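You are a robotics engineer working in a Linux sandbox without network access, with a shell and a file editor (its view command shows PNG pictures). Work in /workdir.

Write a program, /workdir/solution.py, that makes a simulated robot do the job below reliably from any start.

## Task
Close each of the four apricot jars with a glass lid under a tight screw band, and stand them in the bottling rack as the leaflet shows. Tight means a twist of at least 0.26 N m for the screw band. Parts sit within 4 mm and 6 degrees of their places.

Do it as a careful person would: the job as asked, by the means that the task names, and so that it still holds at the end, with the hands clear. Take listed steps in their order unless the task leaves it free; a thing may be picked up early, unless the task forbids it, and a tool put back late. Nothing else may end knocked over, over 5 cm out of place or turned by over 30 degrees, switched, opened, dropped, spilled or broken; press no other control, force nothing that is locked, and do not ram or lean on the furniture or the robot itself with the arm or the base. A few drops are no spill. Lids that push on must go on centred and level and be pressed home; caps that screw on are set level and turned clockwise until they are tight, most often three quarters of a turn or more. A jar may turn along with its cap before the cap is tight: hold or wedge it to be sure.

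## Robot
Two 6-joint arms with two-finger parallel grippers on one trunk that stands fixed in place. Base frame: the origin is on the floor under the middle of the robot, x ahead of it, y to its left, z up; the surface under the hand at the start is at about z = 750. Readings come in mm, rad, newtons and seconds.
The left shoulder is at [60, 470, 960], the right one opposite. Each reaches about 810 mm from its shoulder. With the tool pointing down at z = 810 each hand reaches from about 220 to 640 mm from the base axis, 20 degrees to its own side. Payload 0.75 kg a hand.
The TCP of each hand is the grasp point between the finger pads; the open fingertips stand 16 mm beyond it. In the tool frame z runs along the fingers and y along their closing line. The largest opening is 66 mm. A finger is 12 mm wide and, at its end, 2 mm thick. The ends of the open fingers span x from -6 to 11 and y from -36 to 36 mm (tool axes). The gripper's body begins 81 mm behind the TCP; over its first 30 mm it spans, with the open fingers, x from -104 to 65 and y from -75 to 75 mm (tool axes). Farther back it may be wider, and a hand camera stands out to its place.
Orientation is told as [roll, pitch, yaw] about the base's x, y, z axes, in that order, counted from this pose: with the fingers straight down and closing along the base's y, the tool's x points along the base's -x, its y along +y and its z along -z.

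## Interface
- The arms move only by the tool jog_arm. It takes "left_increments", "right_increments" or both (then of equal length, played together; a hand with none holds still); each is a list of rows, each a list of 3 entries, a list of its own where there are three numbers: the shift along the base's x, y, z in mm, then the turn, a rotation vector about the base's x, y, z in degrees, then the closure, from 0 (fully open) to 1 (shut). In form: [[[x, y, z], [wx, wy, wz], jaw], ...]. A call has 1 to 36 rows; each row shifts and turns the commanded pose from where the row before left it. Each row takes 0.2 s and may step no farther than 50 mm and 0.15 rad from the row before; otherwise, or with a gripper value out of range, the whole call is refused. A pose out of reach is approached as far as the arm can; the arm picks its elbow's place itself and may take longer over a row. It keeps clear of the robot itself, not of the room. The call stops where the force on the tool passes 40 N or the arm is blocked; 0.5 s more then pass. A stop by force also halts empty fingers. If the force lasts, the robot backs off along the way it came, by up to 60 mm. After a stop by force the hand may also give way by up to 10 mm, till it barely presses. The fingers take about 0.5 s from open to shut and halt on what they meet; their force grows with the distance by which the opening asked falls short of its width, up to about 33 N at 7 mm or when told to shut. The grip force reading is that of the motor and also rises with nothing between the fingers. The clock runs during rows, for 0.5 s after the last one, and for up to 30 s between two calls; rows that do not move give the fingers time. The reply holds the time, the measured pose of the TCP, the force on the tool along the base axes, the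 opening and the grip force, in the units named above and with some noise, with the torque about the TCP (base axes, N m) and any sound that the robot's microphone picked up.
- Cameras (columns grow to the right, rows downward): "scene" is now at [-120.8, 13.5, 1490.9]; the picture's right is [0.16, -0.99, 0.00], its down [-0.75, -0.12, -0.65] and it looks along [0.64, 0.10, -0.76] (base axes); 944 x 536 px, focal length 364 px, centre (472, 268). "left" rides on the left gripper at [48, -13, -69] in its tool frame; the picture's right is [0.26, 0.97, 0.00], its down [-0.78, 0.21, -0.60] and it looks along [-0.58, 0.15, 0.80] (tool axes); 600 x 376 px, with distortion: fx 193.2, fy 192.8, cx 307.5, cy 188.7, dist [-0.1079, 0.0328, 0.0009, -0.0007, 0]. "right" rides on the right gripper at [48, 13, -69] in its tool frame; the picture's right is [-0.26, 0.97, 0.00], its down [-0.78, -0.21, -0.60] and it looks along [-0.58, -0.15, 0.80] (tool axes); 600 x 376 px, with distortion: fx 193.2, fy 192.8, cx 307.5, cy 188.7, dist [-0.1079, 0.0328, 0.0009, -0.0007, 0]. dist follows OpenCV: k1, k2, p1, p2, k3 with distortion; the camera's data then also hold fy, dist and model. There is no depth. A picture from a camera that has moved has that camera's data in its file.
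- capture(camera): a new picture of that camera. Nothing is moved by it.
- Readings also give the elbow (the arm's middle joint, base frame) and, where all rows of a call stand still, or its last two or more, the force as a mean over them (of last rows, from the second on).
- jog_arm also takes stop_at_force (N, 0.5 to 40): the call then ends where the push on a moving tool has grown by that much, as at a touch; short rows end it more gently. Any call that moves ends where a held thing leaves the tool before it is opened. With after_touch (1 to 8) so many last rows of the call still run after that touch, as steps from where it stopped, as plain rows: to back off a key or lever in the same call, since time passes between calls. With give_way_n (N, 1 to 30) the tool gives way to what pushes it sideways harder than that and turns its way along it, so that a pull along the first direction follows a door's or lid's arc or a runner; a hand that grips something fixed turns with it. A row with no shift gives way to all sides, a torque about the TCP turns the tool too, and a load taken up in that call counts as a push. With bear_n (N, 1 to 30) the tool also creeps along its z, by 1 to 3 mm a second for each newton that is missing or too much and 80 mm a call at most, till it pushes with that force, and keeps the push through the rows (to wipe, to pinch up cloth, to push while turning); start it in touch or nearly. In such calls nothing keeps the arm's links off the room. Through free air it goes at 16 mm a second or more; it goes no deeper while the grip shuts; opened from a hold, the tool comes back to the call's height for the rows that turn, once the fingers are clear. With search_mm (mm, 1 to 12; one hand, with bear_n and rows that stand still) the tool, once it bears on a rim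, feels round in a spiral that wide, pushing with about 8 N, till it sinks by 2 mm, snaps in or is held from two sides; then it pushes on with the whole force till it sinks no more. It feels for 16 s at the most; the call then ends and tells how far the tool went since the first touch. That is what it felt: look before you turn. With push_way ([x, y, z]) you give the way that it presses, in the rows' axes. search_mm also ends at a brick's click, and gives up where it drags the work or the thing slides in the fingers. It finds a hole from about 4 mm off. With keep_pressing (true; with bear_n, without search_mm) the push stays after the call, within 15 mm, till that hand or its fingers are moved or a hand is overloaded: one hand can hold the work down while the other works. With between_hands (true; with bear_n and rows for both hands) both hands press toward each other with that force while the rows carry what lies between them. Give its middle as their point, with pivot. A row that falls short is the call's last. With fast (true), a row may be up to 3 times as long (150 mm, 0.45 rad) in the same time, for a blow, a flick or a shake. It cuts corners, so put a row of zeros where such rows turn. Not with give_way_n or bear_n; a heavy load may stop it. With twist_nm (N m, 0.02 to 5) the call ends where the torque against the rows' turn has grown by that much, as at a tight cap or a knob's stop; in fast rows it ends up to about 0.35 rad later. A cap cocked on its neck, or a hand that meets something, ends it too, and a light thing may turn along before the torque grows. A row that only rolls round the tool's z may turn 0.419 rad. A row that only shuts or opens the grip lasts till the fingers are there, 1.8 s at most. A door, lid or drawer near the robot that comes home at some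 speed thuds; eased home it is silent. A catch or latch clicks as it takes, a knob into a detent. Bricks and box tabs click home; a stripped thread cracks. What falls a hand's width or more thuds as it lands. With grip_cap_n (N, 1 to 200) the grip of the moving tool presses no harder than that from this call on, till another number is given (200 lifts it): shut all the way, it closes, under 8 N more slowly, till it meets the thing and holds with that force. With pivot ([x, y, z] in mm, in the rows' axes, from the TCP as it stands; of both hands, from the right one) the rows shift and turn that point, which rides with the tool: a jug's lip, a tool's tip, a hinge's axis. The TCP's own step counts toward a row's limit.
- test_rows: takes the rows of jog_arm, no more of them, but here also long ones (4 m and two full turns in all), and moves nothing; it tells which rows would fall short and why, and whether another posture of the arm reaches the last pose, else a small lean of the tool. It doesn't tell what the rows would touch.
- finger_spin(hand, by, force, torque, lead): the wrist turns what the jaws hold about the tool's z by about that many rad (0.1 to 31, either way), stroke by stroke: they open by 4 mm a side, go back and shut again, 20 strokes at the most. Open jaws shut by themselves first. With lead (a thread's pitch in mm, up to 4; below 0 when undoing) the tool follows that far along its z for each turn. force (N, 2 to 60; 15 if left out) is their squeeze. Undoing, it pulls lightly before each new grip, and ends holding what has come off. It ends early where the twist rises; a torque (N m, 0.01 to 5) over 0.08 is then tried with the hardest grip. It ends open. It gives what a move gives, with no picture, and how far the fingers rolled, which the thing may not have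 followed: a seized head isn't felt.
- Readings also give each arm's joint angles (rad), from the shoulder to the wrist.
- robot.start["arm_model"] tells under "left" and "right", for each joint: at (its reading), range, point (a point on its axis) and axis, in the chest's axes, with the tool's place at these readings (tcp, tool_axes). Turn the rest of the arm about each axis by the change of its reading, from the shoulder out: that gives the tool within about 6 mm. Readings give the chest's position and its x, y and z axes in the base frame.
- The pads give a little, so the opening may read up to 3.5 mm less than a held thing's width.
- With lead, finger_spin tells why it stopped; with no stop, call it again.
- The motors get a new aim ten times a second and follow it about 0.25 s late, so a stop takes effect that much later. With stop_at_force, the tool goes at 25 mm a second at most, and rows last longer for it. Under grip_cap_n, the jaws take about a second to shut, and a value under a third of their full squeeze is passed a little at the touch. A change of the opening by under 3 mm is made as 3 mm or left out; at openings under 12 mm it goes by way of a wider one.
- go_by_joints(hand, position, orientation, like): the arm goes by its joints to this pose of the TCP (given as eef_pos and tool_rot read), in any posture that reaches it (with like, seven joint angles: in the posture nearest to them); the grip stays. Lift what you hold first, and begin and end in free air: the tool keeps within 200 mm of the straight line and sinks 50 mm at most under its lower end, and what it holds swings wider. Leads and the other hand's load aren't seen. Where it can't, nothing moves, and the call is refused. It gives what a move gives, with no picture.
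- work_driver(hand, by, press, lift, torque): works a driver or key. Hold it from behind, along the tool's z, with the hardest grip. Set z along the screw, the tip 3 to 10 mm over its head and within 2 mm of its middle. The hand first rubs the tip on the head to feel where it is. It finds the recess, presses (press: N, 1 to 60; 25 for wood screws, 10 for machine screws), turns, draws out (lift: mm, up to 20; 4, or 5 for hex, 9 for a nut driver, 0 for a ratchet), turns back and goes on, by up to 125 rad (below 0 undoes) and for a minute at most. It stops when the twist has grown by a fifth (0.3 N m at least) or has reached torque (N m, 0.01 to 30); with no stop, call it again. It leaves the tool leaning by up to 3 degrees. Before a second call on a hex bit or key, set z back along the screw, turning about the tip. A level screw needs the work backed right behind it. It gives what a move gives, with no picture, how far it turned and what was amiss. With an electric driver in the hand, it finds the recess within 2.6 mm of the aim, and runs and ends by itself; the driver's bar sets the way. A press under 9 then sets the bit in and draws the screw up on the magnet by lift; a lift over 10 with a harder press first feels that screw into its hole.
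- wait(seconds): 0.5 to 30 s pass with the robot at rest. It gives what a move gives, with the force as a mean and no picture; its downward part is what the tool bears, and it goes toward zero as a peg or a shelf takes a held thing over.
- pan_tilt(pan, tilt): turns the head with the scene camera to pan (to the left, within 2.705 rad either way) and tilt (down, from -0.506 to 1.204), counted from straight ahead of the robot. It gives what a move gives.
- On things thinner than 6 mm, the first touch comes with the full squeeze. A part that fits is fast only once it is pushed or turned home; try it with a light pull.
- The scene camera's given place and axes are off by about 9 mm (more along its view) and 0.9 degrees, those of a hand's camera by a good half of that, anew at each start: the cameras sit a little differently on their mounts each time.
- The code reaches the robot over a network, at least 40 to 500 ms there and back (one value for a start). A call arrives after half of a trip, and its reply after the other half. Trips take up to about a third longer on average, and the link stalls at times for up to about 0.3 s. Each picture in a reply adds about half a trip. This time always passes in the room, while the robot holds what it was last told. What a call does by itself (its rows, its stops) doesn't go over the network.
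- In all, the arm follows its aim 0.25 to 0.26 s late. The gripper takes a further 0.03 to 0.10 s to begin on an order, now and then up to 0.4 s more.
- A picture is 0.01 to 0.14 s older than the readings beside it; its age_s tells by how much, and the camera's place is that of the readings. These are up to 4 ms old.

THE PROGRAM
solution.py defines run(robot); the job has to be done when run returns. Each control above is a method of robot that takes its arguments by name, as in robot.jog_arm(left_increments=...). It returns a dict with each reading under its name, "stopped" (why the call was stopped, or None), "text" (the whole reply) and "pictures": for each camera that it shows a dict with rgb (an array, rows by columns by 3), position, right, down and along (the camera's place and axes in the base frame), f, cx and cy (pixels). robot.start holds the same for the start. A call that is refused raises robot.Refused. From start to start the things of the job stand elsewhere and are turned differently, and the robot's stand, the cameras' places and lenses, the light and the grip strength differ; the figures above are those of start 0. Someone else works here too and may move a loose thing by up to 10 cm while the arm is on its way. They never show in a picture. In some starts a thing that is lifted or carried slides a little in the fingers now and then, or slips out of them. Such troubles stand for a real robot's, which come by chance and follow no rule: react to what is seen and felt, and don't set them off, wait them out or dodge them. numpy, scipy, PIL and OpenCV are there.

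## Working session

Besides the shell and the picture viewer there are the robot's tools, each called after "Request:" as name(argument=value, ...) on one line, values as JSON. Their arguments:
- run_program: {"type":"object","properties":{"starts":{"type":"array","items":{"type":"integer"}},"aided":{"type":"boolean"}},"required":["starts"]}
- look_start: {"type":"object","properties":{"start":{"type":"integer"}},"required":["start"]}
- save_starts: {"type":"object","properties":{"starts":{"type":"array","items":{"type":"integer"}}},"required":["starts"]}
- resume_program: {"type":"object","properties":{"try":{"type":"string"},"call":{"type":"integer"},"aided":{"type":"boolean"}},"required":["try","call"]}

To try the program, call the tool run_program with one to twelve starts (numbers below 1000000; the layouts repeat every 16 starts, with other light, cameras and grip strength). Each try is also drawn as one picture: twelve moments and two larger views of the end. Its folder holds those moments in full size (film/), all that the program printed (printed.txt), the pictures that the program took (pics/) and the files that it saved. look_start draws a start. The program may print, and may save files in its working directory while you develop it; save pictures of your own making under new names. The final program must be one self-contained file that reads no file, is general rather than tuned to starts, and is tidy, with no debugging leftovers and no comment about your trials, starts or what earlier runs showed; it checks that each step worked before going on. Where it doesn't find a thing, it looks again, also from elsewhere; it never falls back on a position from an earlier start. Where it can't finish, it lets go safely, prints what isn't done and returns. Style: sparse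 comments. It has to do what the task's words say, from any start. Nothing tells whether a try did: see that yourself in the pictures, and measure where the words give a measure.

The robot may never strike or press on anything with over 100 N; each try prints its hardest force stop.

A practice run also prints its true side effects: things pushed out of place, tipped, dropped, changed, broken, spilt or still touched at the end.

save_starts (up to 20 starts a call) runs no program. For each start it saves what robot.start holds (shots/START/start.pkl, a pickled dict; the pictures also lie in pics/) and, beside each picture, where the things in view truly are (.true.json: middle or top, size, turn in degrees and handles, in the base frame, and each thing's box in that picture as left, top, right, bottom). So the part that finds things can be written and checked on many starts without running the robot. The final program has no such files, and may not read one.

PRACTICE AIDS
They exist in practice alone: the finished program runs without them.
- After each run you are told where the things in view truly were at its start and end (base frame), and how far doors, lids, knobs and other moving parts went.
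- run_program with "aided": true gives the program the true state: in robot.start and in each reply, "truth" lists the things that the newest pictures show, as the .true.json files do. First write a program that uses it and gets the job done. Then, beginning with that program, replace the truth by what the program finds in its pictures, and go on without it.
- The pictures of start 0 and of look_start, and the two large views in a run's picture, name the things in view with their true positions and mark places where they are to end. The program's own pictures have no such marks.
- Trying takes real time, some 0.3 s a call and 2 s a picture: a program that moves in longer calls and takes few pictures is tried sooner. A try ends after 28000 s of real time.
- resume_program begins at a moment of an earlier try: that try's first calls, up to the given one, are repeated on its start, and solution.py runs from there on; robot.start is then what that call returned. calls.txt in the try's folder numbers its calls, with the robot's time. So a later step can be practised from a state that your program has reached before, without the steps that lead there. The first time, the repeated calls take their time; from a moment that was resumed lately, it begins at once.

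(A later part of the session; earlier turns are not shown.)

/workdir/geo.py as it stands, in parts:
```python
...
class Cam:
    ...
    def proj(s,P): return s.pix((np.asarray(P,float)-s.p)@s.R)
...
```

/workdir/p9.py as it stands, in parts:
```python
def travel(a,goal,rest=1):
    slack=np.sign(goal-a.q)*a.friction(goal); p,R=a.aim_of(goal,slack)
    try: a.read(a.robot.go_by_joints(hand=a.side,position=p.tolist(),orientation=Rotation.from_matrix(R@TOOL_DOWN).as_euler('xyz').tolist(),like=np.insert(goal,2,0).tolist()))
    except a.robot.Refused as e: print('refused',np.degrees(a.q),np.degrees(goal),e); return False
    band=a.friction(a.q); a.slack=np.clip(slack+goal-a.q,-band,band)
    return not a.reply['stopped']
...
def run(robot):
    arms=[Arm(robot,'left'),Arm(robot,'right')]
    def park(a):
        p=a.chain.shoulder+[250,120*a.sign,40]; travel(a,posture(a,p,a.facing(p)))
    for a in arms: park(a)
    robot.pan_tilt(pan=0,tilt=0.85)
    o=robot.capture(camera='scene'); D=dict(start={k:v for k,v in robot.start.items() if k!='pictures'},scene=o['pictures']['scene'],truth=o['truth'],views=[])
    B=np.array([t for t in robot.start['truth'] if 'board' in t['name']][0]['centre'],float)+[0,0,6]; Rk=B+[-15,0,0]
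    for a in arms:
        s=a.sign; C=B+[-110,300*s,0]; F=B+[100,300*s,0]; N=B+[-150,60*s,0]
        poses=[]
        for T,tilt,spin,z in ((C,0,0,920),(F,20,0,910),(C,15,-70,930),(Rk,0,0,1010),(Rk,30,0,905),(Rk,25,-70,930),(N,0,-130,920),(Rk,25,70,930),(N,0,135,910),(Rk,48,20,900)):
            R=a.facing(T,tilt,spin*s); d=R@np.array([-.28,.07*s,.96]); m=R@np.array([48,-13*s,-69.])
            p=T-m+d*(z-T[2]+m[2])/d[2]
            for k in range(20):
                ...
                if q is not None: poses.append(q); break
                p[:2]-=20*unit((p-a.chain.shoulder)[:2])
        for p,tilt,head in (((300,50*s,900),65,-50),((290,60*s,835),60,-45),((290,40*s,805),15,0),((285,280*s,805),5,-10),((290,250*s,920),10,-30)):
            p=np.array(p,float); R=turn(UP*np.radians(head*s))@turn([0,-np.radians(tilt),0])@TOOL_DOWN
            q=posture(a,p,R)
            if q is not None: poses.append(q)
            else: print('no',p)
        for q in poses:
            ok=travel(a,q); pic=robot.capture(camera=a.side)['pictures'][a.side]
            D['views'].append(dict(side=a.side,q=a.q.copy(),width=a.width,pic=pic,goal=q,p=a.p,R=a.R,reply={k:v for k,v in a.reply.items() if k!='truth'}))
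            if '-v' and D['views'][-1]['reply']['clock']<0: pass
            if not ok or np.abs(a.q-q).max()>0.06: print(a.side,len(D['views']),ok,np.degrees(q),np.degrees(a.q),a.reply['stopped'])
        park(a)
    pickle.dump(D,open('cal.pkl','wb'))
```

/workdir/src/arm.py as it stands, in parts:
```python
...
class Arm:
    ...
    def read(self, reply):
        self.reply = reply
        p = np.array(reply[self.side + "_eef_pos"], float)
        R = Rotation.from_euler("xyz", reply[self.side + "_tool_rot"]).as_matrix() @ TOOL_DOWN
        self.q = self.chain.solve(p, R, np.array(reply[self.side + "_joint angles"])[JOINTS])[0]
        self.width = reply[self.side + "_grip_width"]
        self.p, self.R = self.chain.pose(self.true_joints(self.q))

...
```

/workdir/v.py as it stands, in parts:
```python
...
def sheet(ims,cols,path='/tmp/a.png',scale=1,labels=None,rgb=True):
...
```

```bash
cd /workdir; python3 -c "
import pickle,numpy as np
from scipy.spatial.transform import Rotation
np.set_printoptions(suppress=True,precision=1,linewidth=200)
D=pickle.load(open('runs/016_start37/cal.pkl','rb')); t=8; q0=0
for v in D['views'][:17]:
    print('%.1f s  dq %.0f'%(v['reply']['clock']-t,np.degrees(np.abs(v['goal']-q0).max())),np.degrees(v['q']-v['goal']),(np.array(v['pic']['position'])-v['p'])@v['R'],v['pic'].get('age_s')); t=v['reply']['clock']; q0=v['goal']
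print(v['reply']['text'][:300])"
```

```text
-0.1 s  dq 95 [-0.  -0.1  0.1  0.  -0.   0.2] [ 46.5 -12.4 -68.6] 0.107
1.4 s  dq 19 [ 0.  -0.3  0.3 -0.   0.2 -0.2] [ 45.9 -11.7 -68.1] 0.097
2.3 s  dq 93 [-0.  -0.3  0.2 -0.1 -0.3 -0.1] [ 46.9 -12.3 -68.9] 0.1
2.5 s  dq 93 [-0.  -0.  -0.3 -0.1  0.1 -0.2] [ 46.8 -11.8 -68.8] 0.081
2.4 s  dq 68 [-0.  -0.2  0.2 -0.   0.1  0. ] [ 46.8 -11.6 -68.7] 0.102
2.2 s  dq 85 [ 0.1 -1.2  1.9 -0.5 -1.2 -0.2] [ 46.7 -12.  -69.1] 0.095
1.7 s  dq 48 [-0.  -0.  -0.2  0.1  0.3  0.4] [ 47.2 -13.  -68.5] 0.103
3.9 s  dq 218 [-0.1 -0.1 -0.2  0.4  0.  -0.2] [ 46.  -12.2 -68.6] 0.103
1.7 s  dq 50 [ 0.1 -0.2  0.1 -0.4  0.1 -0.4] [ 46.5 -12.6 -68.8] 0.11
2.5 s  dq 74 [-0.  -0.1  0.1 -0.   0.1  0.3] [ 46.3 -12.  -68.5] 0.085
3.1 s  dq 119 [ 0.1 -0.3  0.1  0.6  0.3 -0.5] [ 46.3 -12.  -68.1] 0.102
1.3 s  dq 9 [-0.3 -0.1  0.1 -0.8  0.2  0.6] [ 46.8 -12.2 -68.2] 0.094
0.0 s  dq 95 [  1.7 -10.2  39.9  52.8 -88.2 -94.5] [ 46.7 -12.2 -68. ] 0.109
2.8 s  dq 45 [ 0.1 -0.1  0.2  0.2 -0.4 -0.2] [ 46.6 -11.6 -68.9] 0.103
1.5 s  dq 19 [-0.  -0.1 -0.1  0.  -0.1  0.1] [ 46.2 -11.8 -69.3] 0.103
4.4 s  dq 29 [-0.1  0.1 -0.   0.1  0.2 -0.2] [ 48.7  13.8 -69.3] 0.093
1.5 s  dq 19 [ 0.   0.  -0.2 -0.1  0.6  0. ] [ 48.   12.8 -69.6] 0.103
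clock: 43.1
left_eef_pos: [310.8, 590.6, 1002.1]
left_tool_rot: [0.0, -0.007, 0.448]
left_wrist_force: [2.1, -0.2, -3.3]
left_wrist_torque: [0.11, -0.16, 0.01]
left_grip_width: 66.1
left_finger_force: 0.0
left_joint angles: [-0.449, -0.25, 0.0, 2.035, 0.0, 1.351, -0.002]
left_elbow: [45.1, 463.1, 12
```

```bash
cd /workdir; python3 - <<'EOF'
s=open('p9.py').read()
s=s.replace("    except a.robot.Refused as e: print('refused',np.degrees(a.q),np.degrees(goal),e); return False","    except a.robot.Refused as e: return rest and travel(a,(a.q+goal)/2-[0,0.25,0,0,0,0],0) and travel(a,goal,0)")
s=s.replace("ok=travel(a,q); pic","ok=travel(a,q); time.sleep(0.3); pic").replace("            if '-v' and D['views'][-1]['reply']['clock']<0: pass\n","")
s=s.replace("scene=o['pictures']['scene'],","scene=o['pictures']['scene'],first=robot.start['pictures'],")
open('p9.py','w').write('import time\n'+s)
EOF
cat src/arm.py src/dev.py p9.py > solution.py; rm -rf runs/015_start36 runs/016_start37
```

```text
(no output)
```

Request:
run_program(starts=[36,37,38,39,42,45,12,2], aided=true)

```text
start 36: the program ran to its end; ended at 87 s after 68 calls; force stops 0; side effects: none; picture: runs/017_start36/film.png
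truly, at the start (base frame, mm): apricot preserve jar middle [490.0, 508.0, 792.0], turned 167.0 degrees; glass jar lid middle [615.0, 505.0, 760.0], turned -30.0 degrees; apricot preserve jar middle [702.0, -156.0, 804.0], turned -93.0 degrees; glass jar lid middle [618.0, -113.0, 772.0], turned 17.0 degrees; apricot preserve jar middle [465.0, 261.0, 804.0], turned 89.0 degrees; glass jar lid middle [452.0, 369.0, 772.0], turned -164.0 degrees; apricot preserve jar middle [560.0, -334.0, 789.0], turned 1.0 degrees; glass jar lid middle [684.0, -251.0, 772.0], turned 105.0 degrees; screw band middle [630.0, 420.0, 771.0], turned -90.0 degrees; screw band middle [434.0, -148.0, 771.0], turned -144.0 degrees; screw band middle [607.0, 266.0, 771.0], turned -139.0 degrees; screw band middle [486.0, -266.0, 771.0], turned -146.0 degrees; bottling rack middle [555.0, 90.0, 784.0], turned -90.0 degrees; bottling board middle [570.0, 90.0, 756.0], turned -90.0 degrees; khaki shorts middle [590.0, -425.0, 782.0], its own corners (two of the hem, then the upper outer ends) [[602.0, -378.0, 751.0], [471.0, -388.0, 751.0], [472.0, -492.0, 755.0], [621.0, -517.0, 752.0]], the middle of its top edge [515.0, -445.0, 751.0], 18% lying open
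truly, at the end (base frame, mm): apricot preserve jar middle [490.0, 508.0, 792.0], turned 167.0 degrees; glass jar lid middle [615.0, 505.0, 760.0], turned -30.0 degrees; apricot preserve jar middle [702.0, -156.0, 804.0], turned -93.0 degrees; glass jar lid middle [618.0, -113.0, 772.0], turned 17.0 degrees; apricot preserve jar middle [465.0, 261.0, 804.0], turned 89.0 degrees; glass jar lid middle [452.0, 369.0, 772.0], turned -164.0 degrees; apricot preserve jar middle [560.0, -334.0, 789.0], turned 1.0 degrees; glass jar lid middle [684.0, -251.0, 772.0], turned 105.0 degrees; screw band middle [630.0, 420.0, 771.0], turned -90.0 degrees; screw band middle [434.0, -148.0, 771.0], turned -144.0 degrees; screw band middle [607.0, 266.0, 771.0], turned -139.0 degrees; screw band middle [486.0, -266.0, 771.0], turned -146.0 degrees; khaki shorts middle [590.0, -425.0, 782.0], its own corners (two of the hem, then the upper outer ends) [[602.0, -378.0, 751.0], [471.0, -388.0, 751.0], [472.0, -492.0, 755.0], [621.0, -517.0, 752.0]], the middle of its top edge [515.0, -445.0, 751.0], 18% lying open

start 37: the program ran to its end; ended at 88 s after 68 calls; force stops 0; side effects: none; picture: runs/017_start37/film.png
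truly, at the start (base frame, mm): apricot preserve jar middle [667.0, 238.0, 804.0], turned -131.0 degrees; glass jar lid middle [641.0, 415.0, 760.0], turned 58.0 degrees; apricot preserve jar middle [444.0, -198.0, 804.0], turned 115.0 degrees; glass jar lid middle [684.0, -262.0, 772.0], turned -16.0 degrees; apricot preserve jar middle [533.0, 239.0, 804.0], turned 32.0 degrees; glass jar lid middle [442.0, 212.0, 772.0], turned 72.0 degrees; apricot preserve jar middle [546.0, -244.0, 804.0], turned 66.0 degrees; glass jar lid middle [705.0, -127.0, 772.0], turned 150.0 degrees; screw band middle [630.0, 320.0, 771.0], turned -90.0 degrees; screw band middle [605.0, -347.0, 771.0], turned 17.0 degrees; screw band middle [470.0, 337.0, 771.0], turned 89.0 degrees; screw band middle [519.0, -374.0, 771.0], turned 178.0 degrees; bottling rack middle [555.0, -10.0, 784.0], turned -90.0 degrees; bottling board middle [570.0, -10.0, 756.0], turned -90.0 degrees; khaki shorts middle [591.0, -524.0, 783.0], its own corners (two of the hem, then the upper outer ends) [[601.0, -478.0, 751.0], [472.0, -487.0, 751.0], [473.0, -591.0, 756.0], [621.0, -617.0, 752.0]], the middle of its top edge [515.0, -544.0, 751.0], 18% lying open
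truly, at the end (base frame, mm): apricot preserve jar middle [667.0, 238.0, 804.0], turned -131.0 degrees; glass jar lid middle [641.0, 415.0, 760.0], turned 58.0 degrees; apricot preserve jar middle [444.0, -198.0, 804.0], turned 115.0 degrees; glass jar lid middle [684.0, -262.0, 772.0], turned -16.0 degrees; apricot preserve jar middle [533.0, 239.0, 804.0], turned 32.0 degrees; glass jar lid middle [442.0, 212.0, 772.0], turned 72.0 degrees; apricot preserve jar middle [546.0, -244.0, 804.0], turned 66.0 degrees; glass jar lid middle [705.0, -127.0, 772.0], turned 150.0 degrees; screw band middle [630.0, 320.0, 771.0], turned -90.0 degrees; screw band middle [605.0, -347.0, 771.0], turned 17.0 degrees; screw band middle [470.0, 337.0, 771.0], turned 89.0 degrees; screw band middle [519.0, -374.0, 771.0], turned 178.0 degrees; khaki shorts middle [591.0, -524.0, 783.0], its own corners (two of the hem, then the upper outer ends) [[601.0, -478.0, 751.0], [472.0, -487.0, 751.0], [473.0, -591.0, 756.0], [621.0, -617.0, 752.0]], the middle of its top edge [515.0, -544.0, 751.0], 18% lying open

start 38: the program ran to its end; ended at 88 s after 70 calls; force stops 0; side effects: none; picture: runs/017_start38/film.png
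truly, at the start (base frame, mm): apricot preserve jar middle [613.0, 252.0, 792.0], turned 156.0 degrees; glass jar lid middle [580.0, 85.0, 772.0], turned -90.0 degrees; apricot preserve jar middle [657.0, -470.0, 804.0], turned -6.0 degrees; glass jar lid middle [492.0, -398.0, 772.0], turned 167.0 degrees; apricot preserve jar middle [392.0, 80.0, 804.0], turned 64.0 degrees; glass jar lid middle [506.0, -19.0, 772.0], turned 164.0 degrees; apricot preserve jar middle [640.0, -332.0, 804.0], turned 170.0 degrees; glass jar lid middle [385.0, -383.0, 772.0], turned -179.0 degrees; screw band middle [580.0, 170.0, 771.0], turned -90.0 degrees; screw band middle [679.0, -201.0, 768.0], turned -98.0 degrees; screw band middle [488.0, 81.0, 771.0], turned -34.0 degrees; screw band middle [554.0, -510.0, 771.0], turned -9.0 degrees; bottling rack middle [505.0, -160.0, 784.0], turned -90.0 degrees; bottling board middle [520.0, -160.0, 756.0], turned -90.0 degrees
truly, at the end (base frame, mm): apricot preserve jar middle [613.0, 252.0, 792.0], turned 156.0 degrees; glass jar lid middle [580.0, 85.0, 772.0], turned -90.0 degrees; apricot preserve jar middle [657.0, -470.0, 804.0], turned -6.0 degrees; glass jar lid middle [492.0, -398.0, 772.0], turned 167.0 degrees; apricot preserve jar middle [392.0, 80.0, 804.0], turned 64.0 degrees; glass jar lid middle [506.0, -19.0, 772.0], turned 164.0 degrees; apricot preserve jar middle [640.0, -332.0, 804.0], turned 170.0 degrees; glass jar lid middle [385.0, -383.0, 772.0], turned -179.0 degrees; screw band middle [580.0, 170.0, 771.0], turned -90.0 degrees; screw band middle [679.0, -201.0, 768.0], turned -98.0 degrees; screw band middle [488.0, 81.0, 771.0], turned -34.0 degrees; screw band middle [554.0, -510.0, 771.0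], turned -9.0 degrees; khaki shorts middle [541.0, -673.0, 783.0], its own corners (two of the hem, then the upper outer ends) [[551.0, -628.0, 751.0], [422.0, -637.0, 751.0], [423.0, -741.0, 756.0], [571.0, -767.0, 752.0]], the middle of its top edge [465.0, -694.0, 751.0], 18% lying open

start 39: the program ran to its end; ended at 110 s after 66 calls; force stops 0; side effects: none; picture: runs/017_start39/film.png
truly, at the start (base frame, mm): apricot preserve jar middle [502.0, 268.0, 804.0], turned -2.0 degrees; glass jar lid middle [552.0, 129.0, 772.0], turned -130.0 degrees; apricot preserve jar middle [666.0, -350.0, 804.0], turned 180.0 degrees; glass jar lid middle [483.0, -440.0, 768.0], turned 170.0 degrees; apricot preserve jar middle [520.0, 360.0, 792.0], turned 47.0 degrees; glass jar lid middle [422.0, 353.0, 760.0], turned 169.0 degrees; apricot preserve jar middle [669.0, -142.0, 804.0], turned 29.0 degrees; glass jar lid middle [522.0, -333.0, 772.0], turned 36.0 degrees; screw band middle [580.0, 270.0, 771.0], turned -90.0 degrees; screw band middle [614.0, -267.0, 771.0], turned -134.0 degrees; screw band middle [408.0, 156.0, 771.0], turned 58.0 degrees; screw band middle [376.0, -239.0, 771.0], turned 44.0 degrees; bottling rack middle [505.0, -60.0, 784.0], turned -90.0 degrees; bottling board middle [520.0, -60.0, 756.0], turned -90.0 degrees; khaki shorts middle [541.0, -574.0, 784.0], its own corners (two of the hem, then the upper outer ends) [[551.0, -528.0, 751.0], [422.0, -537.0, 751.0], [423.0, -641.0, 756.0], [571.0, -667.0, 752.0]], the middle of its top edge [465.0, -594.0, 751.0], 18% lying open
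truly, at the end (base frame, mm): apricot preserve jar middle [502.0, 268.0, 804.0], turned -2.0 degrees; glass jar lid middle [552.0, 129.0, 772.0], turned -130.0 degrees; apricot preserve jar middle [666.0, -350.0, 804.0], turned 180.0 degrees; glass jar lid middle [483.0, -440.0, 768.0], turned 170.0 degrees; apricot preserve jar middle [520.0, 360.0, 792.0], turned 47.0 degrees; glass jar lid middle [422.0, 353.0, 760.0], turned 169.0 degrees; apricot preserve jar middle [669.0, -142.0, 804.0], turned 29.0 degrees; glass jar lid middle [522.0, -333.0, 772.0], turned 36.0 degrees; screw band middle [580.0, 270.0, 771.0], turned -90.0 degrees; screw band middle [614.0, -267.0, 771.0], turned -134.0 degrees; screw band middle [408.0, 156.0, 771.0], turned 58.0 degrees; screw band middle [376.0, -239.0, 771.0], turned 44.0 degrees; khaki shorts middle [541.0, -574.0, 784.0], its own corners (two of the hem, then the upper outer ends) [[551.0, -528.0, 751.0], [422.0, -537.0, 751.0], [423.0, -641.0, 756.0], [571.0, -667.0, 752.0]], the middle of its top edge [465.0, -594.0, 751.0], 18% lying open

start 42: the program ran to its end; ended at 80 s after 66 calls; force stops 0; side effects: none; picture: runs/017_start42/film.png
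truly, at the start (base frame, mm): apricot preserve jar middle [498.0, 372.0, 804.0], turned 86.0 degrees; glass jar lid middle [552.0, 500.0, 760.0], turned 130.0 degrees; apricot preserve jar middle [513.0, -76.0, 804.0], turned -109.0 degrees; glass jar lid middle [514.0, -210.0, 772.0], turned 148.0 degrees; apricot preserve jar middle [657.0, 76.0, 804.0], turned -11.0 degrees; glass jar lid middle [414.0, 469.0, 768.0], turned 36.0 degrees; apricot preserve jar middle [392.0, -139.0, 804.0], turned -33.0 degrees; glass jar lid middle [376.0, 157.0, 772.0], turned 97.0 degrees; screw band middle [580.0, 420.0, 771.0], turned -90.0 degrees; screw band middle [638.0, -276.0, 771.0], turned 60.0 degrees; screw band middle [383.0, 298.0, 771.0], turned 147.0 degrees; screw band middle [655.0, -53.0, 771.0], turned 95.0 degrees; bottling rack middle [505.0, 90.0, 784.0], turned -90.0 degrees; bottling board middle [520.0, 90.0, 756.0], turned -90.0 degrees; khaki shorts middle [541.0, -423.0, 783.0], its own corners (two of the hem, then the upper outer ends) [[551.0, -378.0, 751.0], [422.0, -387.0, 751.0], [423.0, -491.0, 756.0], [571.0, -517.0, 752.0]], the middle of its top edge [465.0, -444.0, 751.0], 18% lying open
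truly, at the end (base frame, mm): apricot preserve jar middle [498.0, 372.0, 804.0], turned 86.0 degrees; glass jar lid middle [552.0, 500.0, 760.0], turned 130.0 degrees; apricot preserve jar middle [513.0, -76.0, 804.0], turned -109.0 degrees; glass jar lid middle [514.0, -210.0, 772.0], turned 148.0 degrees; apricot preserve jar middle [657.0, 76.0, 804.0], turned -11.0 degrees; glass jar lid middle [414.0, 469.0, 768.0], turned 36.0 degrees; apricot preserve jar middle [392.0, -139.0, 804.0], turned -33.0 degrees; glass jar lid middle [376.0, 157.0, 772.0], turned 97.0 degrees; screw band middle [580.0, 420.0, 771.0], turned -90.0 degrees; screw band middle [638.0, -276.0, 771.0], turned 60.0 degrees; screw band middle [383.0, 298.0, 771.0], turned 147.0 degrees; screw band middle [655.0, -53.0, 771.0], turned 95.0 degrees; khaki shorts middle [541.0, -423.0, 783.0], its own corners (two of the hem, then the upper outer ends) [[551.0, -378.0, 751.0], [422.0, -387.0, 751.0], [423.0, -491.0, 756.0], [571.0, -517.0, 752.0]], the middle of its top edge [465.0, -444.0, 751.0], 18% lying open

start 45: the program ran to its end; ended at 83 s after 66 calls; force stops 0; side effects: none; picture: runs/017_start45/film.png
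truly, at the start (base frame, mm): apricot preserve jar middle [397.0, 486.0, 778.0], turned 178.0 degrees; glass jar lid middle [555.0, 289.0, 772.0], turned -53.0 degrees; apricot preserve jar middle [377.0, -268.0, 804.0], turned 20.0 degrees; glass jar lid middle [494.0, -285.0, 772.0], turned 165.0 degrees; apricot preserve jar middle [429.0, 191.0, 804.0], turned -119.0 degrees; glass jar lid middle [618.0, 462.0, 760.0], turned 114.0 degrees; apricot preserve jar middle [457.0, -105.0, 804.0], turned 85.0 degrees; glass jar lid middle [657.0, -103.0, 772.0], turned 94.0 degrees; screw band middle [580.0, 370.0, 771.0], turned -90.0 degrees; screw band middle [561.0, -111.0, 771.0], turned 140.0 degrees; screw band middle [420.0, 306.0, 771.0], turned -167.0 degrees; screw band middle [660.0, -184.0, 771.0], turned 81.0 degrees; bottling rack middle [505.0, 40.0, 784.0], turned -90.0 degrees; bottling board middle [520.0, 40.0, 756.0], turned -90.0 degrees
truly, at the end (base frame, mm): apricot preserve jar middle [397.0, 486.0, 778.0], turned 178.0 degrees; glass jar lid middle [555.0, 289.0, 772.0], turned -53.0 degrees; apricot preserve jar middle [377.0, -268.0, 804.0], turned 20.0 degrees; glass jar lid middle [494.0, -285.0, 772.0], turned 165.0 degrees; apricot preserve jar middle [429.0, 191.0, 804.0], turned -119.0 degrees; glass jar lid middle [618.0, 462.0, 760.0], turned 114.0 degrees; apricot preserve jar middle [457.0, -105.0, 804.0], turned 85.0 degrees; glass jar lid middle [657.0, -103.0, 772.0], turned 94.0 degrees; screw band middle [580.0, 370.0, 771.0], turned -90.0 degrees; screw band middle [561.0, -111.0, 771.0], turned 140.0 degrees; screw band middle [420.0, 306.0, 771.0], turned -167.0 degrees; screw band middle [660.0, -184.0, 771.0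], turned 81.0 degrees; khaki shorts middle [541.0, -474.0, 783.0], its own corners (two of the hem, then the upper outer ends) [[551.0, -428.0, 751.0], [422.0, -437.0, 751.0], [423.0, -541.0, 756.0], [571.0, -567.0, 752.0]], the middle of its top edge [465.0, -494.0, 751.0], 18% lying open

start 12: the program ran to its end; ended at 82 s after 68 calls; force stops 0; side effects: none; picture: runs/017_start12/film.png
truly, at the start (base frame, mm): apricot preserve jar middle [514.0, 346.0, 792.0], turned -93.0 degrees; glass jar lid middle [386.0, 174.0, 772.0], turned 24.0 degrees; apricot preserve jar middle [654.0, -69.0, 804.0], turned -21.0 degrees; glass jar lid middle [658.0, -264.0, 772.0], turned 162.0 degrees; apricot preserve jar middle [583.0, 157.0, 804.0], turned -119.0 degrees; glass jar lid middle [469.0, 232.0, 772.0], turned 176.0 degrees; apricot preserve jar middle [526.0, -374.0, 804.0], turned -175.0 degrees; glass jar lid middle [644.0, -192.0, 772.0], turned -4.0 degrees; screw band middle [580.0, 270.0, 771.0], turned -90.0 degrees; screw band middle [643.0, -374.0, 771.0], turned 175.0 degrees; screw band middle [390.0, 314.0, 767.0], turned -25.0 degrees; screw band middle [393.0, -348.0, 771.0], turned -145.0 degrees; bottling rack middle [505.0, -60.0, 784.0], turned -90.0 degrees; bottling board middle [520.0, -60.0, 756.0], turned -90.0 degrees; khaki shorts middle [541.0, -574.0, 783.0], its own corners (two of the hem, then the upper outer ends) [[551.0, -528.0, 751.0], [422.0, -537.0, 751.0], [423.0, -641.0, 756.0], [571.0, -667.0, 752.0]], the middle of its top edge [465.0, -594.0, 751.0], 18% lying open
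truly, at the end (base frame, mm): apricot preserve jar middle [514.0, 346.0, 792.0], turned -93.0 degrees; glass jar lid middle [386.0, 174.0, 772.0], turned 24.0 degrees; apricot preserve jar middle [654.0, -69.0, 804.0], turned -21.0 degrees; glass jar lid middle [658.0, -264.0, 772.0], turned 162.0 degrees; apricot preserve jar middle [583.0, 157.0, 804.0], turned -119.0 degrees; glass jar lid middle [469.0, 232.0, 772.0], turned 176.0 degrees; apricot preserve jar middle [526.0, -374.0, 804.0], turned -175.0 degrees; glass jar lid middle [644.0, -192.0, 772.0], turned -4.0 degrees; screw band middle [580.0, 270.0, 771.0], turned -90.0 degrees; screw band middle [643.0, -374.0, 771.0], turned 175.0 degrees; screw band middle [390.0, 314.0, 767.0], turned -25.0 degrees; screw band middle [393.0, -348.0, 771.0], turned -145.0 degrees; khaki shorts middle [541.0, -574.0, 783.0], its own corners (two of the hem, then the upper outer ends) [[551.0, -528.0, 751.0], [422.0, -537.0, 751.0], [423.0, -641.0, 756.0], [571.0, -667.0, 752.0]], the middle of its top edge [465.0, -594.0, 751.0], 18% lying open

start 2: the program ran to its end; ended at 86 s after 66 calls; force stops 0; side effects: none; picture: runs/017_start2/film.png
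truly, at the start (base frame, mm): apricot preserve jar middle [618.0, 385.0, 804.0], turned -75.0 degrees; glass jar lid middle [384.0, 437.0, 772.0], turned -29.0 degrees; apricot preserve jar middle [556.0, -89.0, 804.0], turned -27.0 degrees; glass jar lid middle [601.0, -178.0, 772.0], turned 38.0 degrees; apricot preserve jar middle [378.0, 325.0, 804.0], turned -151.0 degrees; glass jar lid middle [533.0, 396.0, 772.0], turned -113.0 degrees; apricot preserve jar middle [661.0, 122.0, 804.0], turned 64.0 degrees; glass jar lid middle [387.0, -11.0, 772.0], turned -76.0 degrees; screw band middle [580.0, 470.0, 771.0], turned -90.0 degrees; screw band middle [402.0, -209.0, 771.0], turned -152.0 degrees; screw band middle [424.0, 524.0, 767.0], turned -108.0 degrees; screw band middle [509.0, -194.0, 771.0], turned 0.0 degrees; bottling rack middle [505.0, 140.0, 784.0], turned -90.0 degrees; bottling board middle [520.0, 140.0, 756.0], turned -90.0 degrees; khaki shorts middle [541.0, -374.0, 783.0], its own corners (two of the hem, then the upper outer ends) [[551.0, -328.0, 751.0], [422.0, -337.0, 751.0], [423.0, -441.0, 756.0], [571.0, -467.0, 752.0]], the middle of its top edge [465.0, -394.0, 751.0], 18% lying open
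truly, at the end (base frame, mm): apricot preserve jar middle [618.0, 385.0, 804.0], turned -75.0 degrees; glass jar lid middle [384.0, 437.0, 772.0], turned -29.0 degrees; apricot preserve jar middle [556.0, -89.0, 804.0], turned -27.0 degrees; glass jar lid middle [601.0, -178.0, 772.0], turned 38.0 degrees; apricot preserve jar middle [378.0, 325.0, 804.0], turned -151.0 degrees; glass jar lid middle [533.0, 396.0, 772.0], turned -113.0 degrees; apricot preserve jar middle [661.0, 122.0, 804.0], turned 64.0 degrees; glass jar lid middle [387.0, -11.0, 772.0], turned -76.0 degrees; screw band middle [580.0, 470.0, 771.0], turned -90.0 degrees; screw band middle [402.0, -209.0, 771.0], turned -152.0 degrees; screw band middle [424.0, 524.0, 767.0], turned -108.0 degrees; screw band middle [509.0, -194.0, 771.0], turned 0.0 degrees; khaki shorts middle [541.0, -374.0, 783.0], its own corners (two of the hem, then the upper outer ends) [[551.0, -328.0, 751.0], [422.0, -337.0, 751.0], [423.0, -441.0, 756.0], [571.0, -467.0, 752.0]], the middle of its top edge [465.0, -394.0, 751.0], 18% lying open
```

```bash
cd /workdir; cat > /tmp/stat.py <<'EOF'
import pickle,json,numpy as np,cv2
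np.set_printoptions(suppress=True,precision=2,linewidth=200)
out={}
for s in range(36):
  d=pickle.load(open(f'shots/{s}/start.pkl','rb'))
  for cam in('scene','left','right'):
    im=d['pictures'][cam]['rgb']; th=json.load(open(f'shots/{s}/pics/000_{cam}.true.json'))['things']
    l=np.log(cv2.GaussianBlur(im.astype(np.float32),(0,0),0.8)+4); F=np.dstack([l[...,1],l[...,0]-l[...,1],l[...,1]-l[...,2]])
    b=[t for t in th if 'board' in t['name']]
    if not b: continue
    key=[k for k in b[0] if 'box' in k][0]
    crop=lambda t,f=0:(lambda x0,y0,x1,y1:F[max(0,int(y0+f*(y1-y0))):int(y1-f*(y1-y0))+1,max(0,int(x0+f*(x1-x0))):int(x1-f*(x1-x0))+1].reshape(-1,3))(*t[key])
    B=crop(b[0]); B=B[B[:,0]>np.percentile(B[:,0],85)]; W=np.median(B,0)
    out.setdefault('white',[]).append(W)
    for t in th:
        n=t['name'].split()[-1]
        if n in('jar','lid','band','rack','shorts'):
            c=crop(t,{'band':0.1,'lid':0.38}.get(n,0.3))-W; c=c[c[:,0]>-1.2]
            if len(c)<4: continue
            if n=='band': c=c[c[:,2]>np.percentile(c[:,2],60)]
            out.setdefault(n+(cam=='scene')*'_s',[]).append(np.median(c,0))
for k,v in sorted(out.items()): print(k,len(v),*[np.percentile(np.array(v)[:,i],[3,15,50,85,97]) for i in range(3)])
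EOF
python3 /tmp/stat.py; python3 -c "
import pickle; from v import *
ims=[pickle.load(open(f'runs/017_start{s}/cal.pkl','rb'))['scene']['rgb'][130:400,180:780] for s in (36,37,38,39,42,45,12,2)]
sheet(ims,2,scale=1.5)"
```

```text
Traceback (most recent call last):
  File "/tmp/stat.py", line 18, in <module>
    c=crop(t,{'band':0.1,'lid':0.38}.get(n,0.3))-W; c=c[c[:,0]>-1.2]
      ~~~~^^^^^^^^^^^^^^^^^^^^^^^^^^^^^^^^^^^^^^
  File "/tmp/stat.py", line 12, in <lambda>
    crop=lambda t,f=0:(lambda x0,y0,x1,y1:F[max(0,int(y0+f*(y1-y0))):int(y1-f*(y1-y0))+1,max(0,int(x0+f*(x1-x0))):int(x1-f*(x1-x0))+1].reshape(-1,3))(*t[key])
                                                                                                                                                       ~^^^^^
KeyError: 'box'
```

View /tmp/a.png

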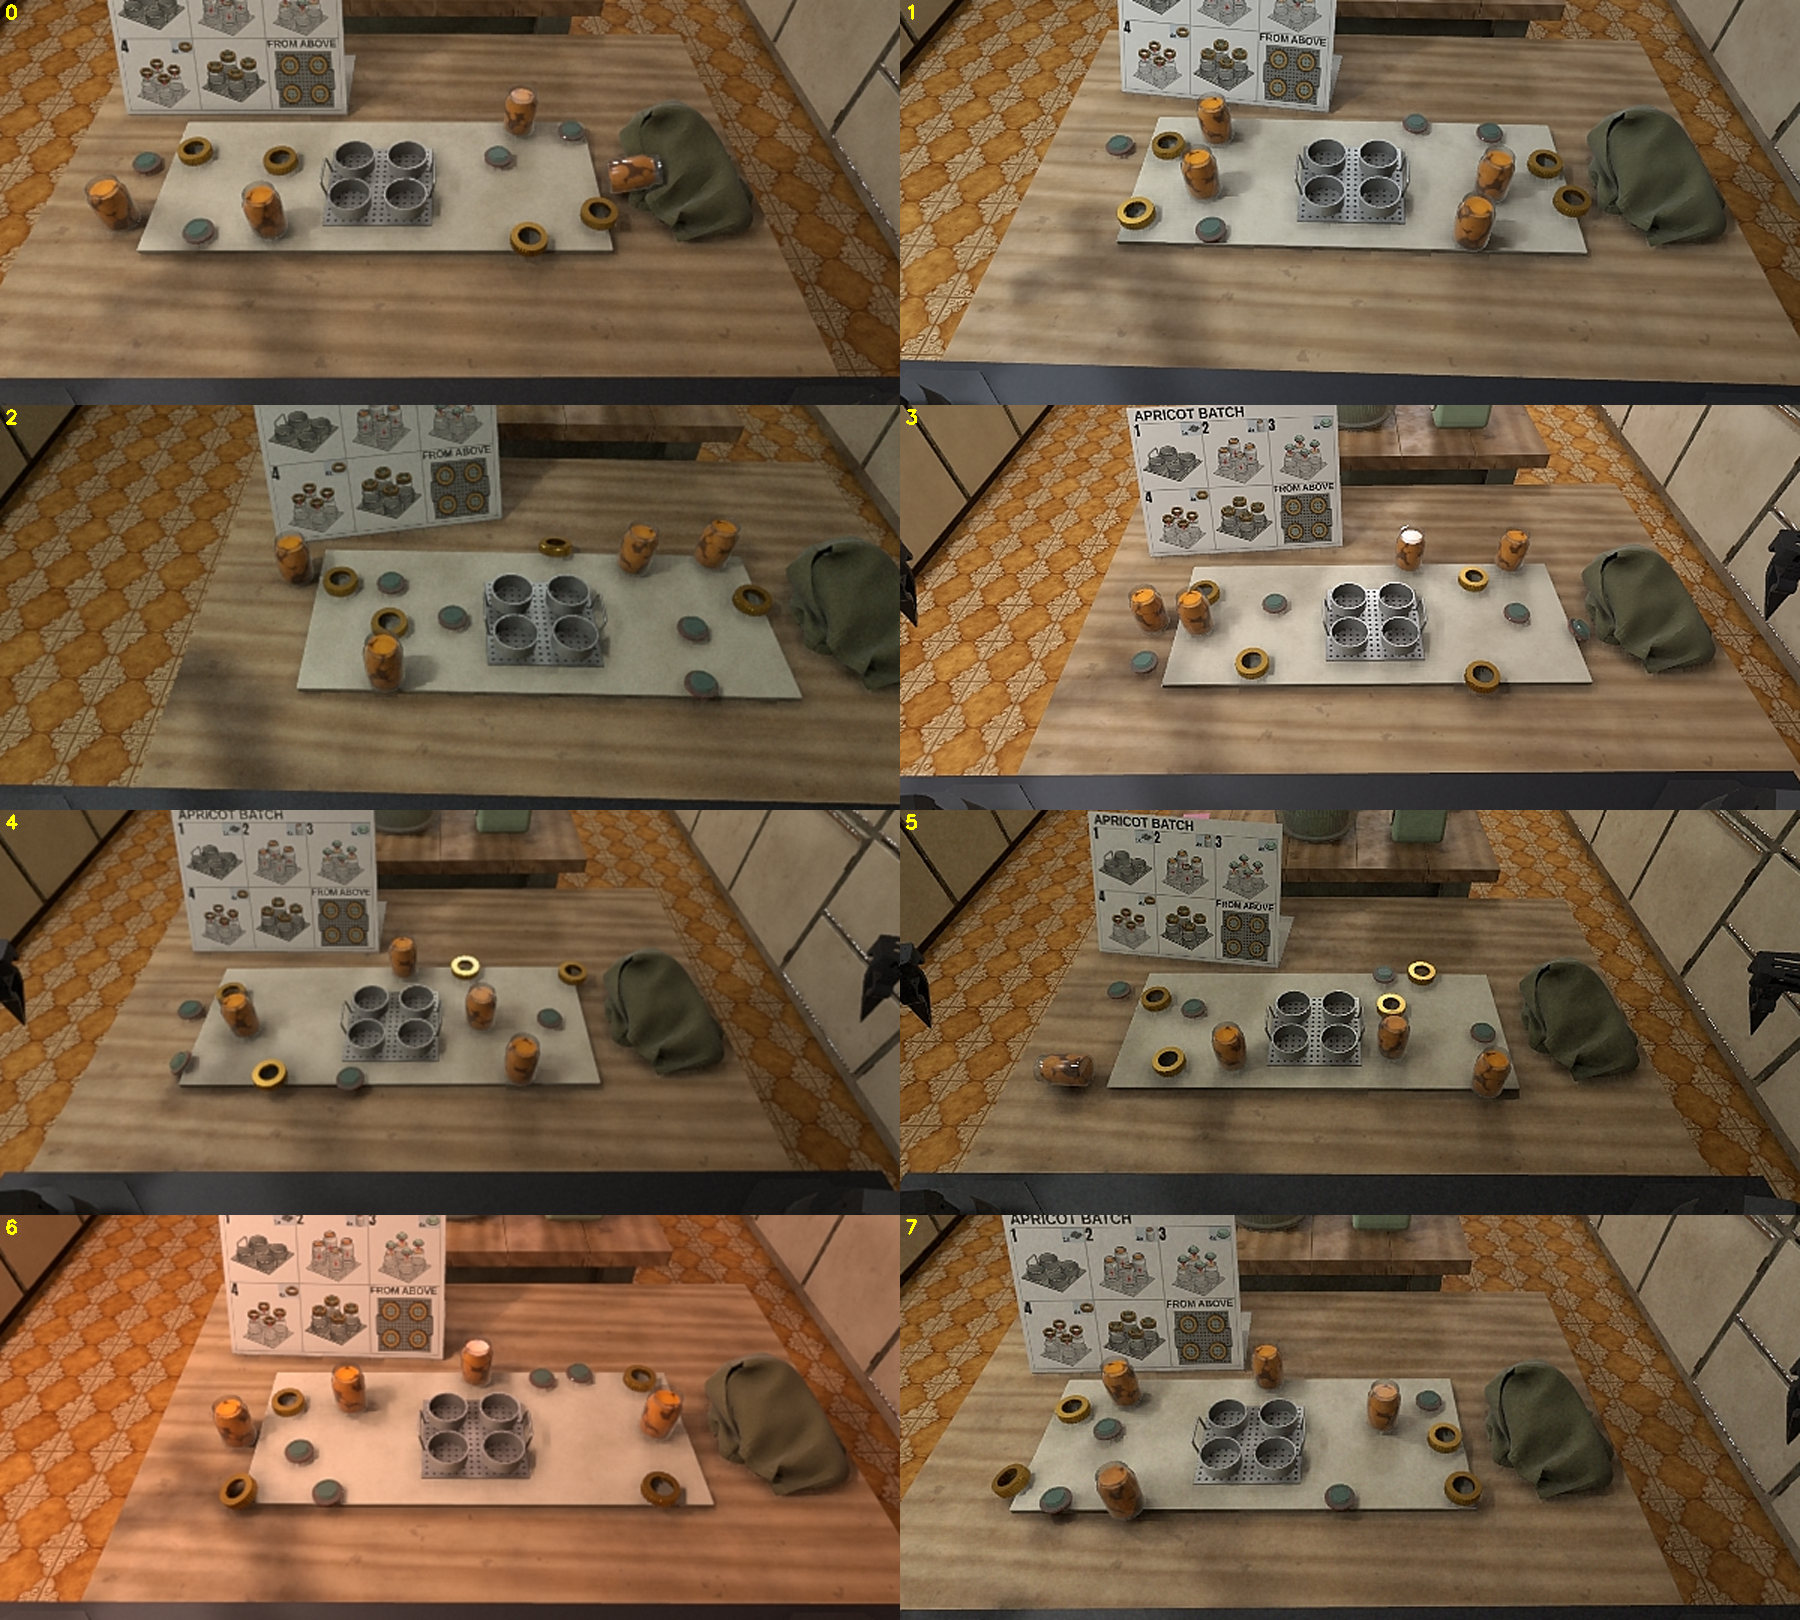

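```bash
cd /workdir; sed -i "s/if n in('jar','lid','band','rack','shorts'):/if n in('jar','lid','band','rack','shorts') and key in t:/" /tmp/stat.py; python3 /tmp/stat.py; python3 - <<'EOF'
import pickle,numpy as np,cv2
from geo import *
np.set_printoptions(suppress=True,precision=2,linewidth=200)
for s in (36,37,38,12):
    D=pickle.load(open(f'runs/017_start{s}/cal.pkl','rb')); B=np.array([t for t in D['start']['truth'] if 'board' in t['name']][0]['centre'])+[0,0,6]
    for pic in [D['scene']]+[D['views'][i]['pic'] for i in (0,3,4,14,15,18,19,29)]:
        c=Cam(pic); l=np.log(cv2.GaussianBlur(pic['rgb'].astype(np.float32),(0,0),0.8)+4); F=np.dstack([l[...,1],l[...,0]-l[...,1],l[...,1]-l[...,2]])
        def med(P):
            u=c.proj(P).astype(int); ok=(u>=0).all(1)&(u[:,0]<l.shape[1])&(u[:,1]<l.shape[0])&((P-c.p)@c.R[:,2]>20); f=F[u[ok,1],u[ok,0]]; f=f[f[:,0]>4]; return np.median(f,0) if len(f)>20 else np.zeros(3)*np.nan
        g=np.random.rand(2000,3)*2-1; w=med(B+g*[130,350,0]); print(s,w,med(B+[-220,0,-12]+g*[45,350,0])-w,end=' | ')
    print()
EOF
```

```text
band 194 [-1.14 -1.03 -0.85 -0.61 -0.2 ] [0.11 0.21 0.25 0.28 0.3 ] [0.37 0.61 0.76 0.94 1.02]
band_s 139 [-1.03 -0.93 -0.84 -0.57 -0.33] [0.17 0.21 0.25 0.27 0.32] [0.55 0.65 0.73 0.83 0.93]
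jar 194 [-1.1  -1.01 -0.8  -0.59 -0.34] [0.12 0.27 0.37 0.39 0.41] [0.08 0.29 0.52 0.6  0.92]
jar_s 138 [-1.11 -0.97 -0.84 -0.72 -0.63] [0.12 0.36 0.38 0.4  0.42] [0.09 0.45 0.56 0.65 0.69]
lid 174 [-0.84 -0.72 -0.6  -0.46 -0.31] [-0.24 -0.23 -0.21 -0.06  0.13] [-0.04 -0.02 -0.    0.01  0.14]
lid_s 137 [-0.79 -0.68 -0.57 -0.51 -0.48] [-0.23 -0.23 -0.21 -0.2  -0.11] [-0.03 -0.02 -0.01  0.    0.05]
rack 68 [-0.81 -0.6  -0.41 -0.24 -0.17] [-0.05 -0.04 -0.03 -0.03 -0.02] [-0.1  -0.09 -0.09 -0.07 -0.05]
rack_s 35 [-0.57 -0.54 -0.49 -0.44 -0.38] [-0.04 -0.04 -0.04 -0.03 -0.03] [-0.1  -0.09 -0.08 -0.08 -0.07]
shorts 32 [-1.1  -1.05 -0.95 -0.86 -0.78] [-0.02 -0.01 -0.01  0.01  0.11] [0.14 0.16 0.2  0.22 0.23]
shorts_s 20 [-1.09 -1.03 -1.01 -0.98 -0.95] [-0.02 -0.01 -0.01 -0.    0.  ] [0.2  0.21 0.22 0.22 0.23]
white 105 [4.91 4.99 5.14 5.24 5.3 ] [-0.02  0.02  0.04  0.09  0.1 ] [0.06 0.09 0.13 0.17 0.18]
36 [5.01 0.08 0.15] [-0.37  0.15  0.15] | 36 [4.99 0.05 0.15] [-0.27  0.15  0.17] | 36 [4.95 0.05 0.14] [-0.5   0.16  0.19] | 36 [4.84 0.05 0.15] [-0.42  0.17  0.18] | 36 [4.67 0.05 0.15] [0.11 0.14 0.15] | 36 [5.02 0.01 0.1 ] [-0.31  0.14  0.14] | 36 [5.06 0.01 0.1 ] [-0.33  0.15  0.16] | 36 [5.   0.01 0.1 ] [-0.3   0.14  0.15] | 36 [5.05 0.01 0.1 ] [-0.39  0.14  0.14] | 
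37 [5.04 0.02 0.09] [-0.26  0.14  0.15] | 37 [4.89 0.05 0.07] [-0.23  0.15  0.17] | 37 [4.86 0.04 0.05] [-0.45  0.17  0.19] | 37 [4.82 0.04 0.06] [-0.3   0.17  0.19] | 37 [4.71 0.04 0.05] [0.02 0.15 0.17] | 37 [5.03 0.05 0.09] [-0.1   0.12  0.11] | 37 [5.08 0.04 0.09] [-0.14  0.12  0.13] | 37 [5.25 0.04 0.08] [-0.15  0.13  0.13] | 37 [4.89 0.05 0.09] [0.   0.13 0.14] | 
38 [4.86 0.02 0.16] [-0.25  0.15  0.16] | 38 [4.84 0.02 0.15] [-0.37  0.15  0.17] | 38 [4.72 0.02 0.15] [-0.34  0.15  0.16] | 38 [4.73 0.02 0.15] [-0.25  0.16  0.18] | 38 [4.92 0.02 0.15] [-0.5   0.15  0.17] | 38 [5.18 0.05 0.17] [-0.4   0.15  0.15] | 38 [5.19 0.05 0.17] [-0.12  0.12  0.12] | 38 [5.16 0.05 0.16] [-0.03  0.11  0.11] | 38 [5.   0.05 0.17] [-0.05  0.14  0.14] | 
12 [5.04 0.28 0.23] [-0.3   0.14  0.16] | 12 [5.04 0.07 0.13] [-0.32  0.15  0.18] | 12 [4.98 0.07 0.12] [-0.39  0.16  0.18] | 12 [4.82 0.07 0.13] [-0.24  0.16  0.19] | 12 [5.08 0.07 0.13] [-0.31  0.14  0.17] | 12 [5.09 0.06 0.12] [-0.28  0.13  0.12] | 12 [5.05 0.05 0.12] [-0.07  0.12  0.13] | 12 [5.01 0.05 0.11] [-0.05  0.13  0.13] | 12 [5.05 0.05 0.11] [-0.18  0.13  0.14] | 
```

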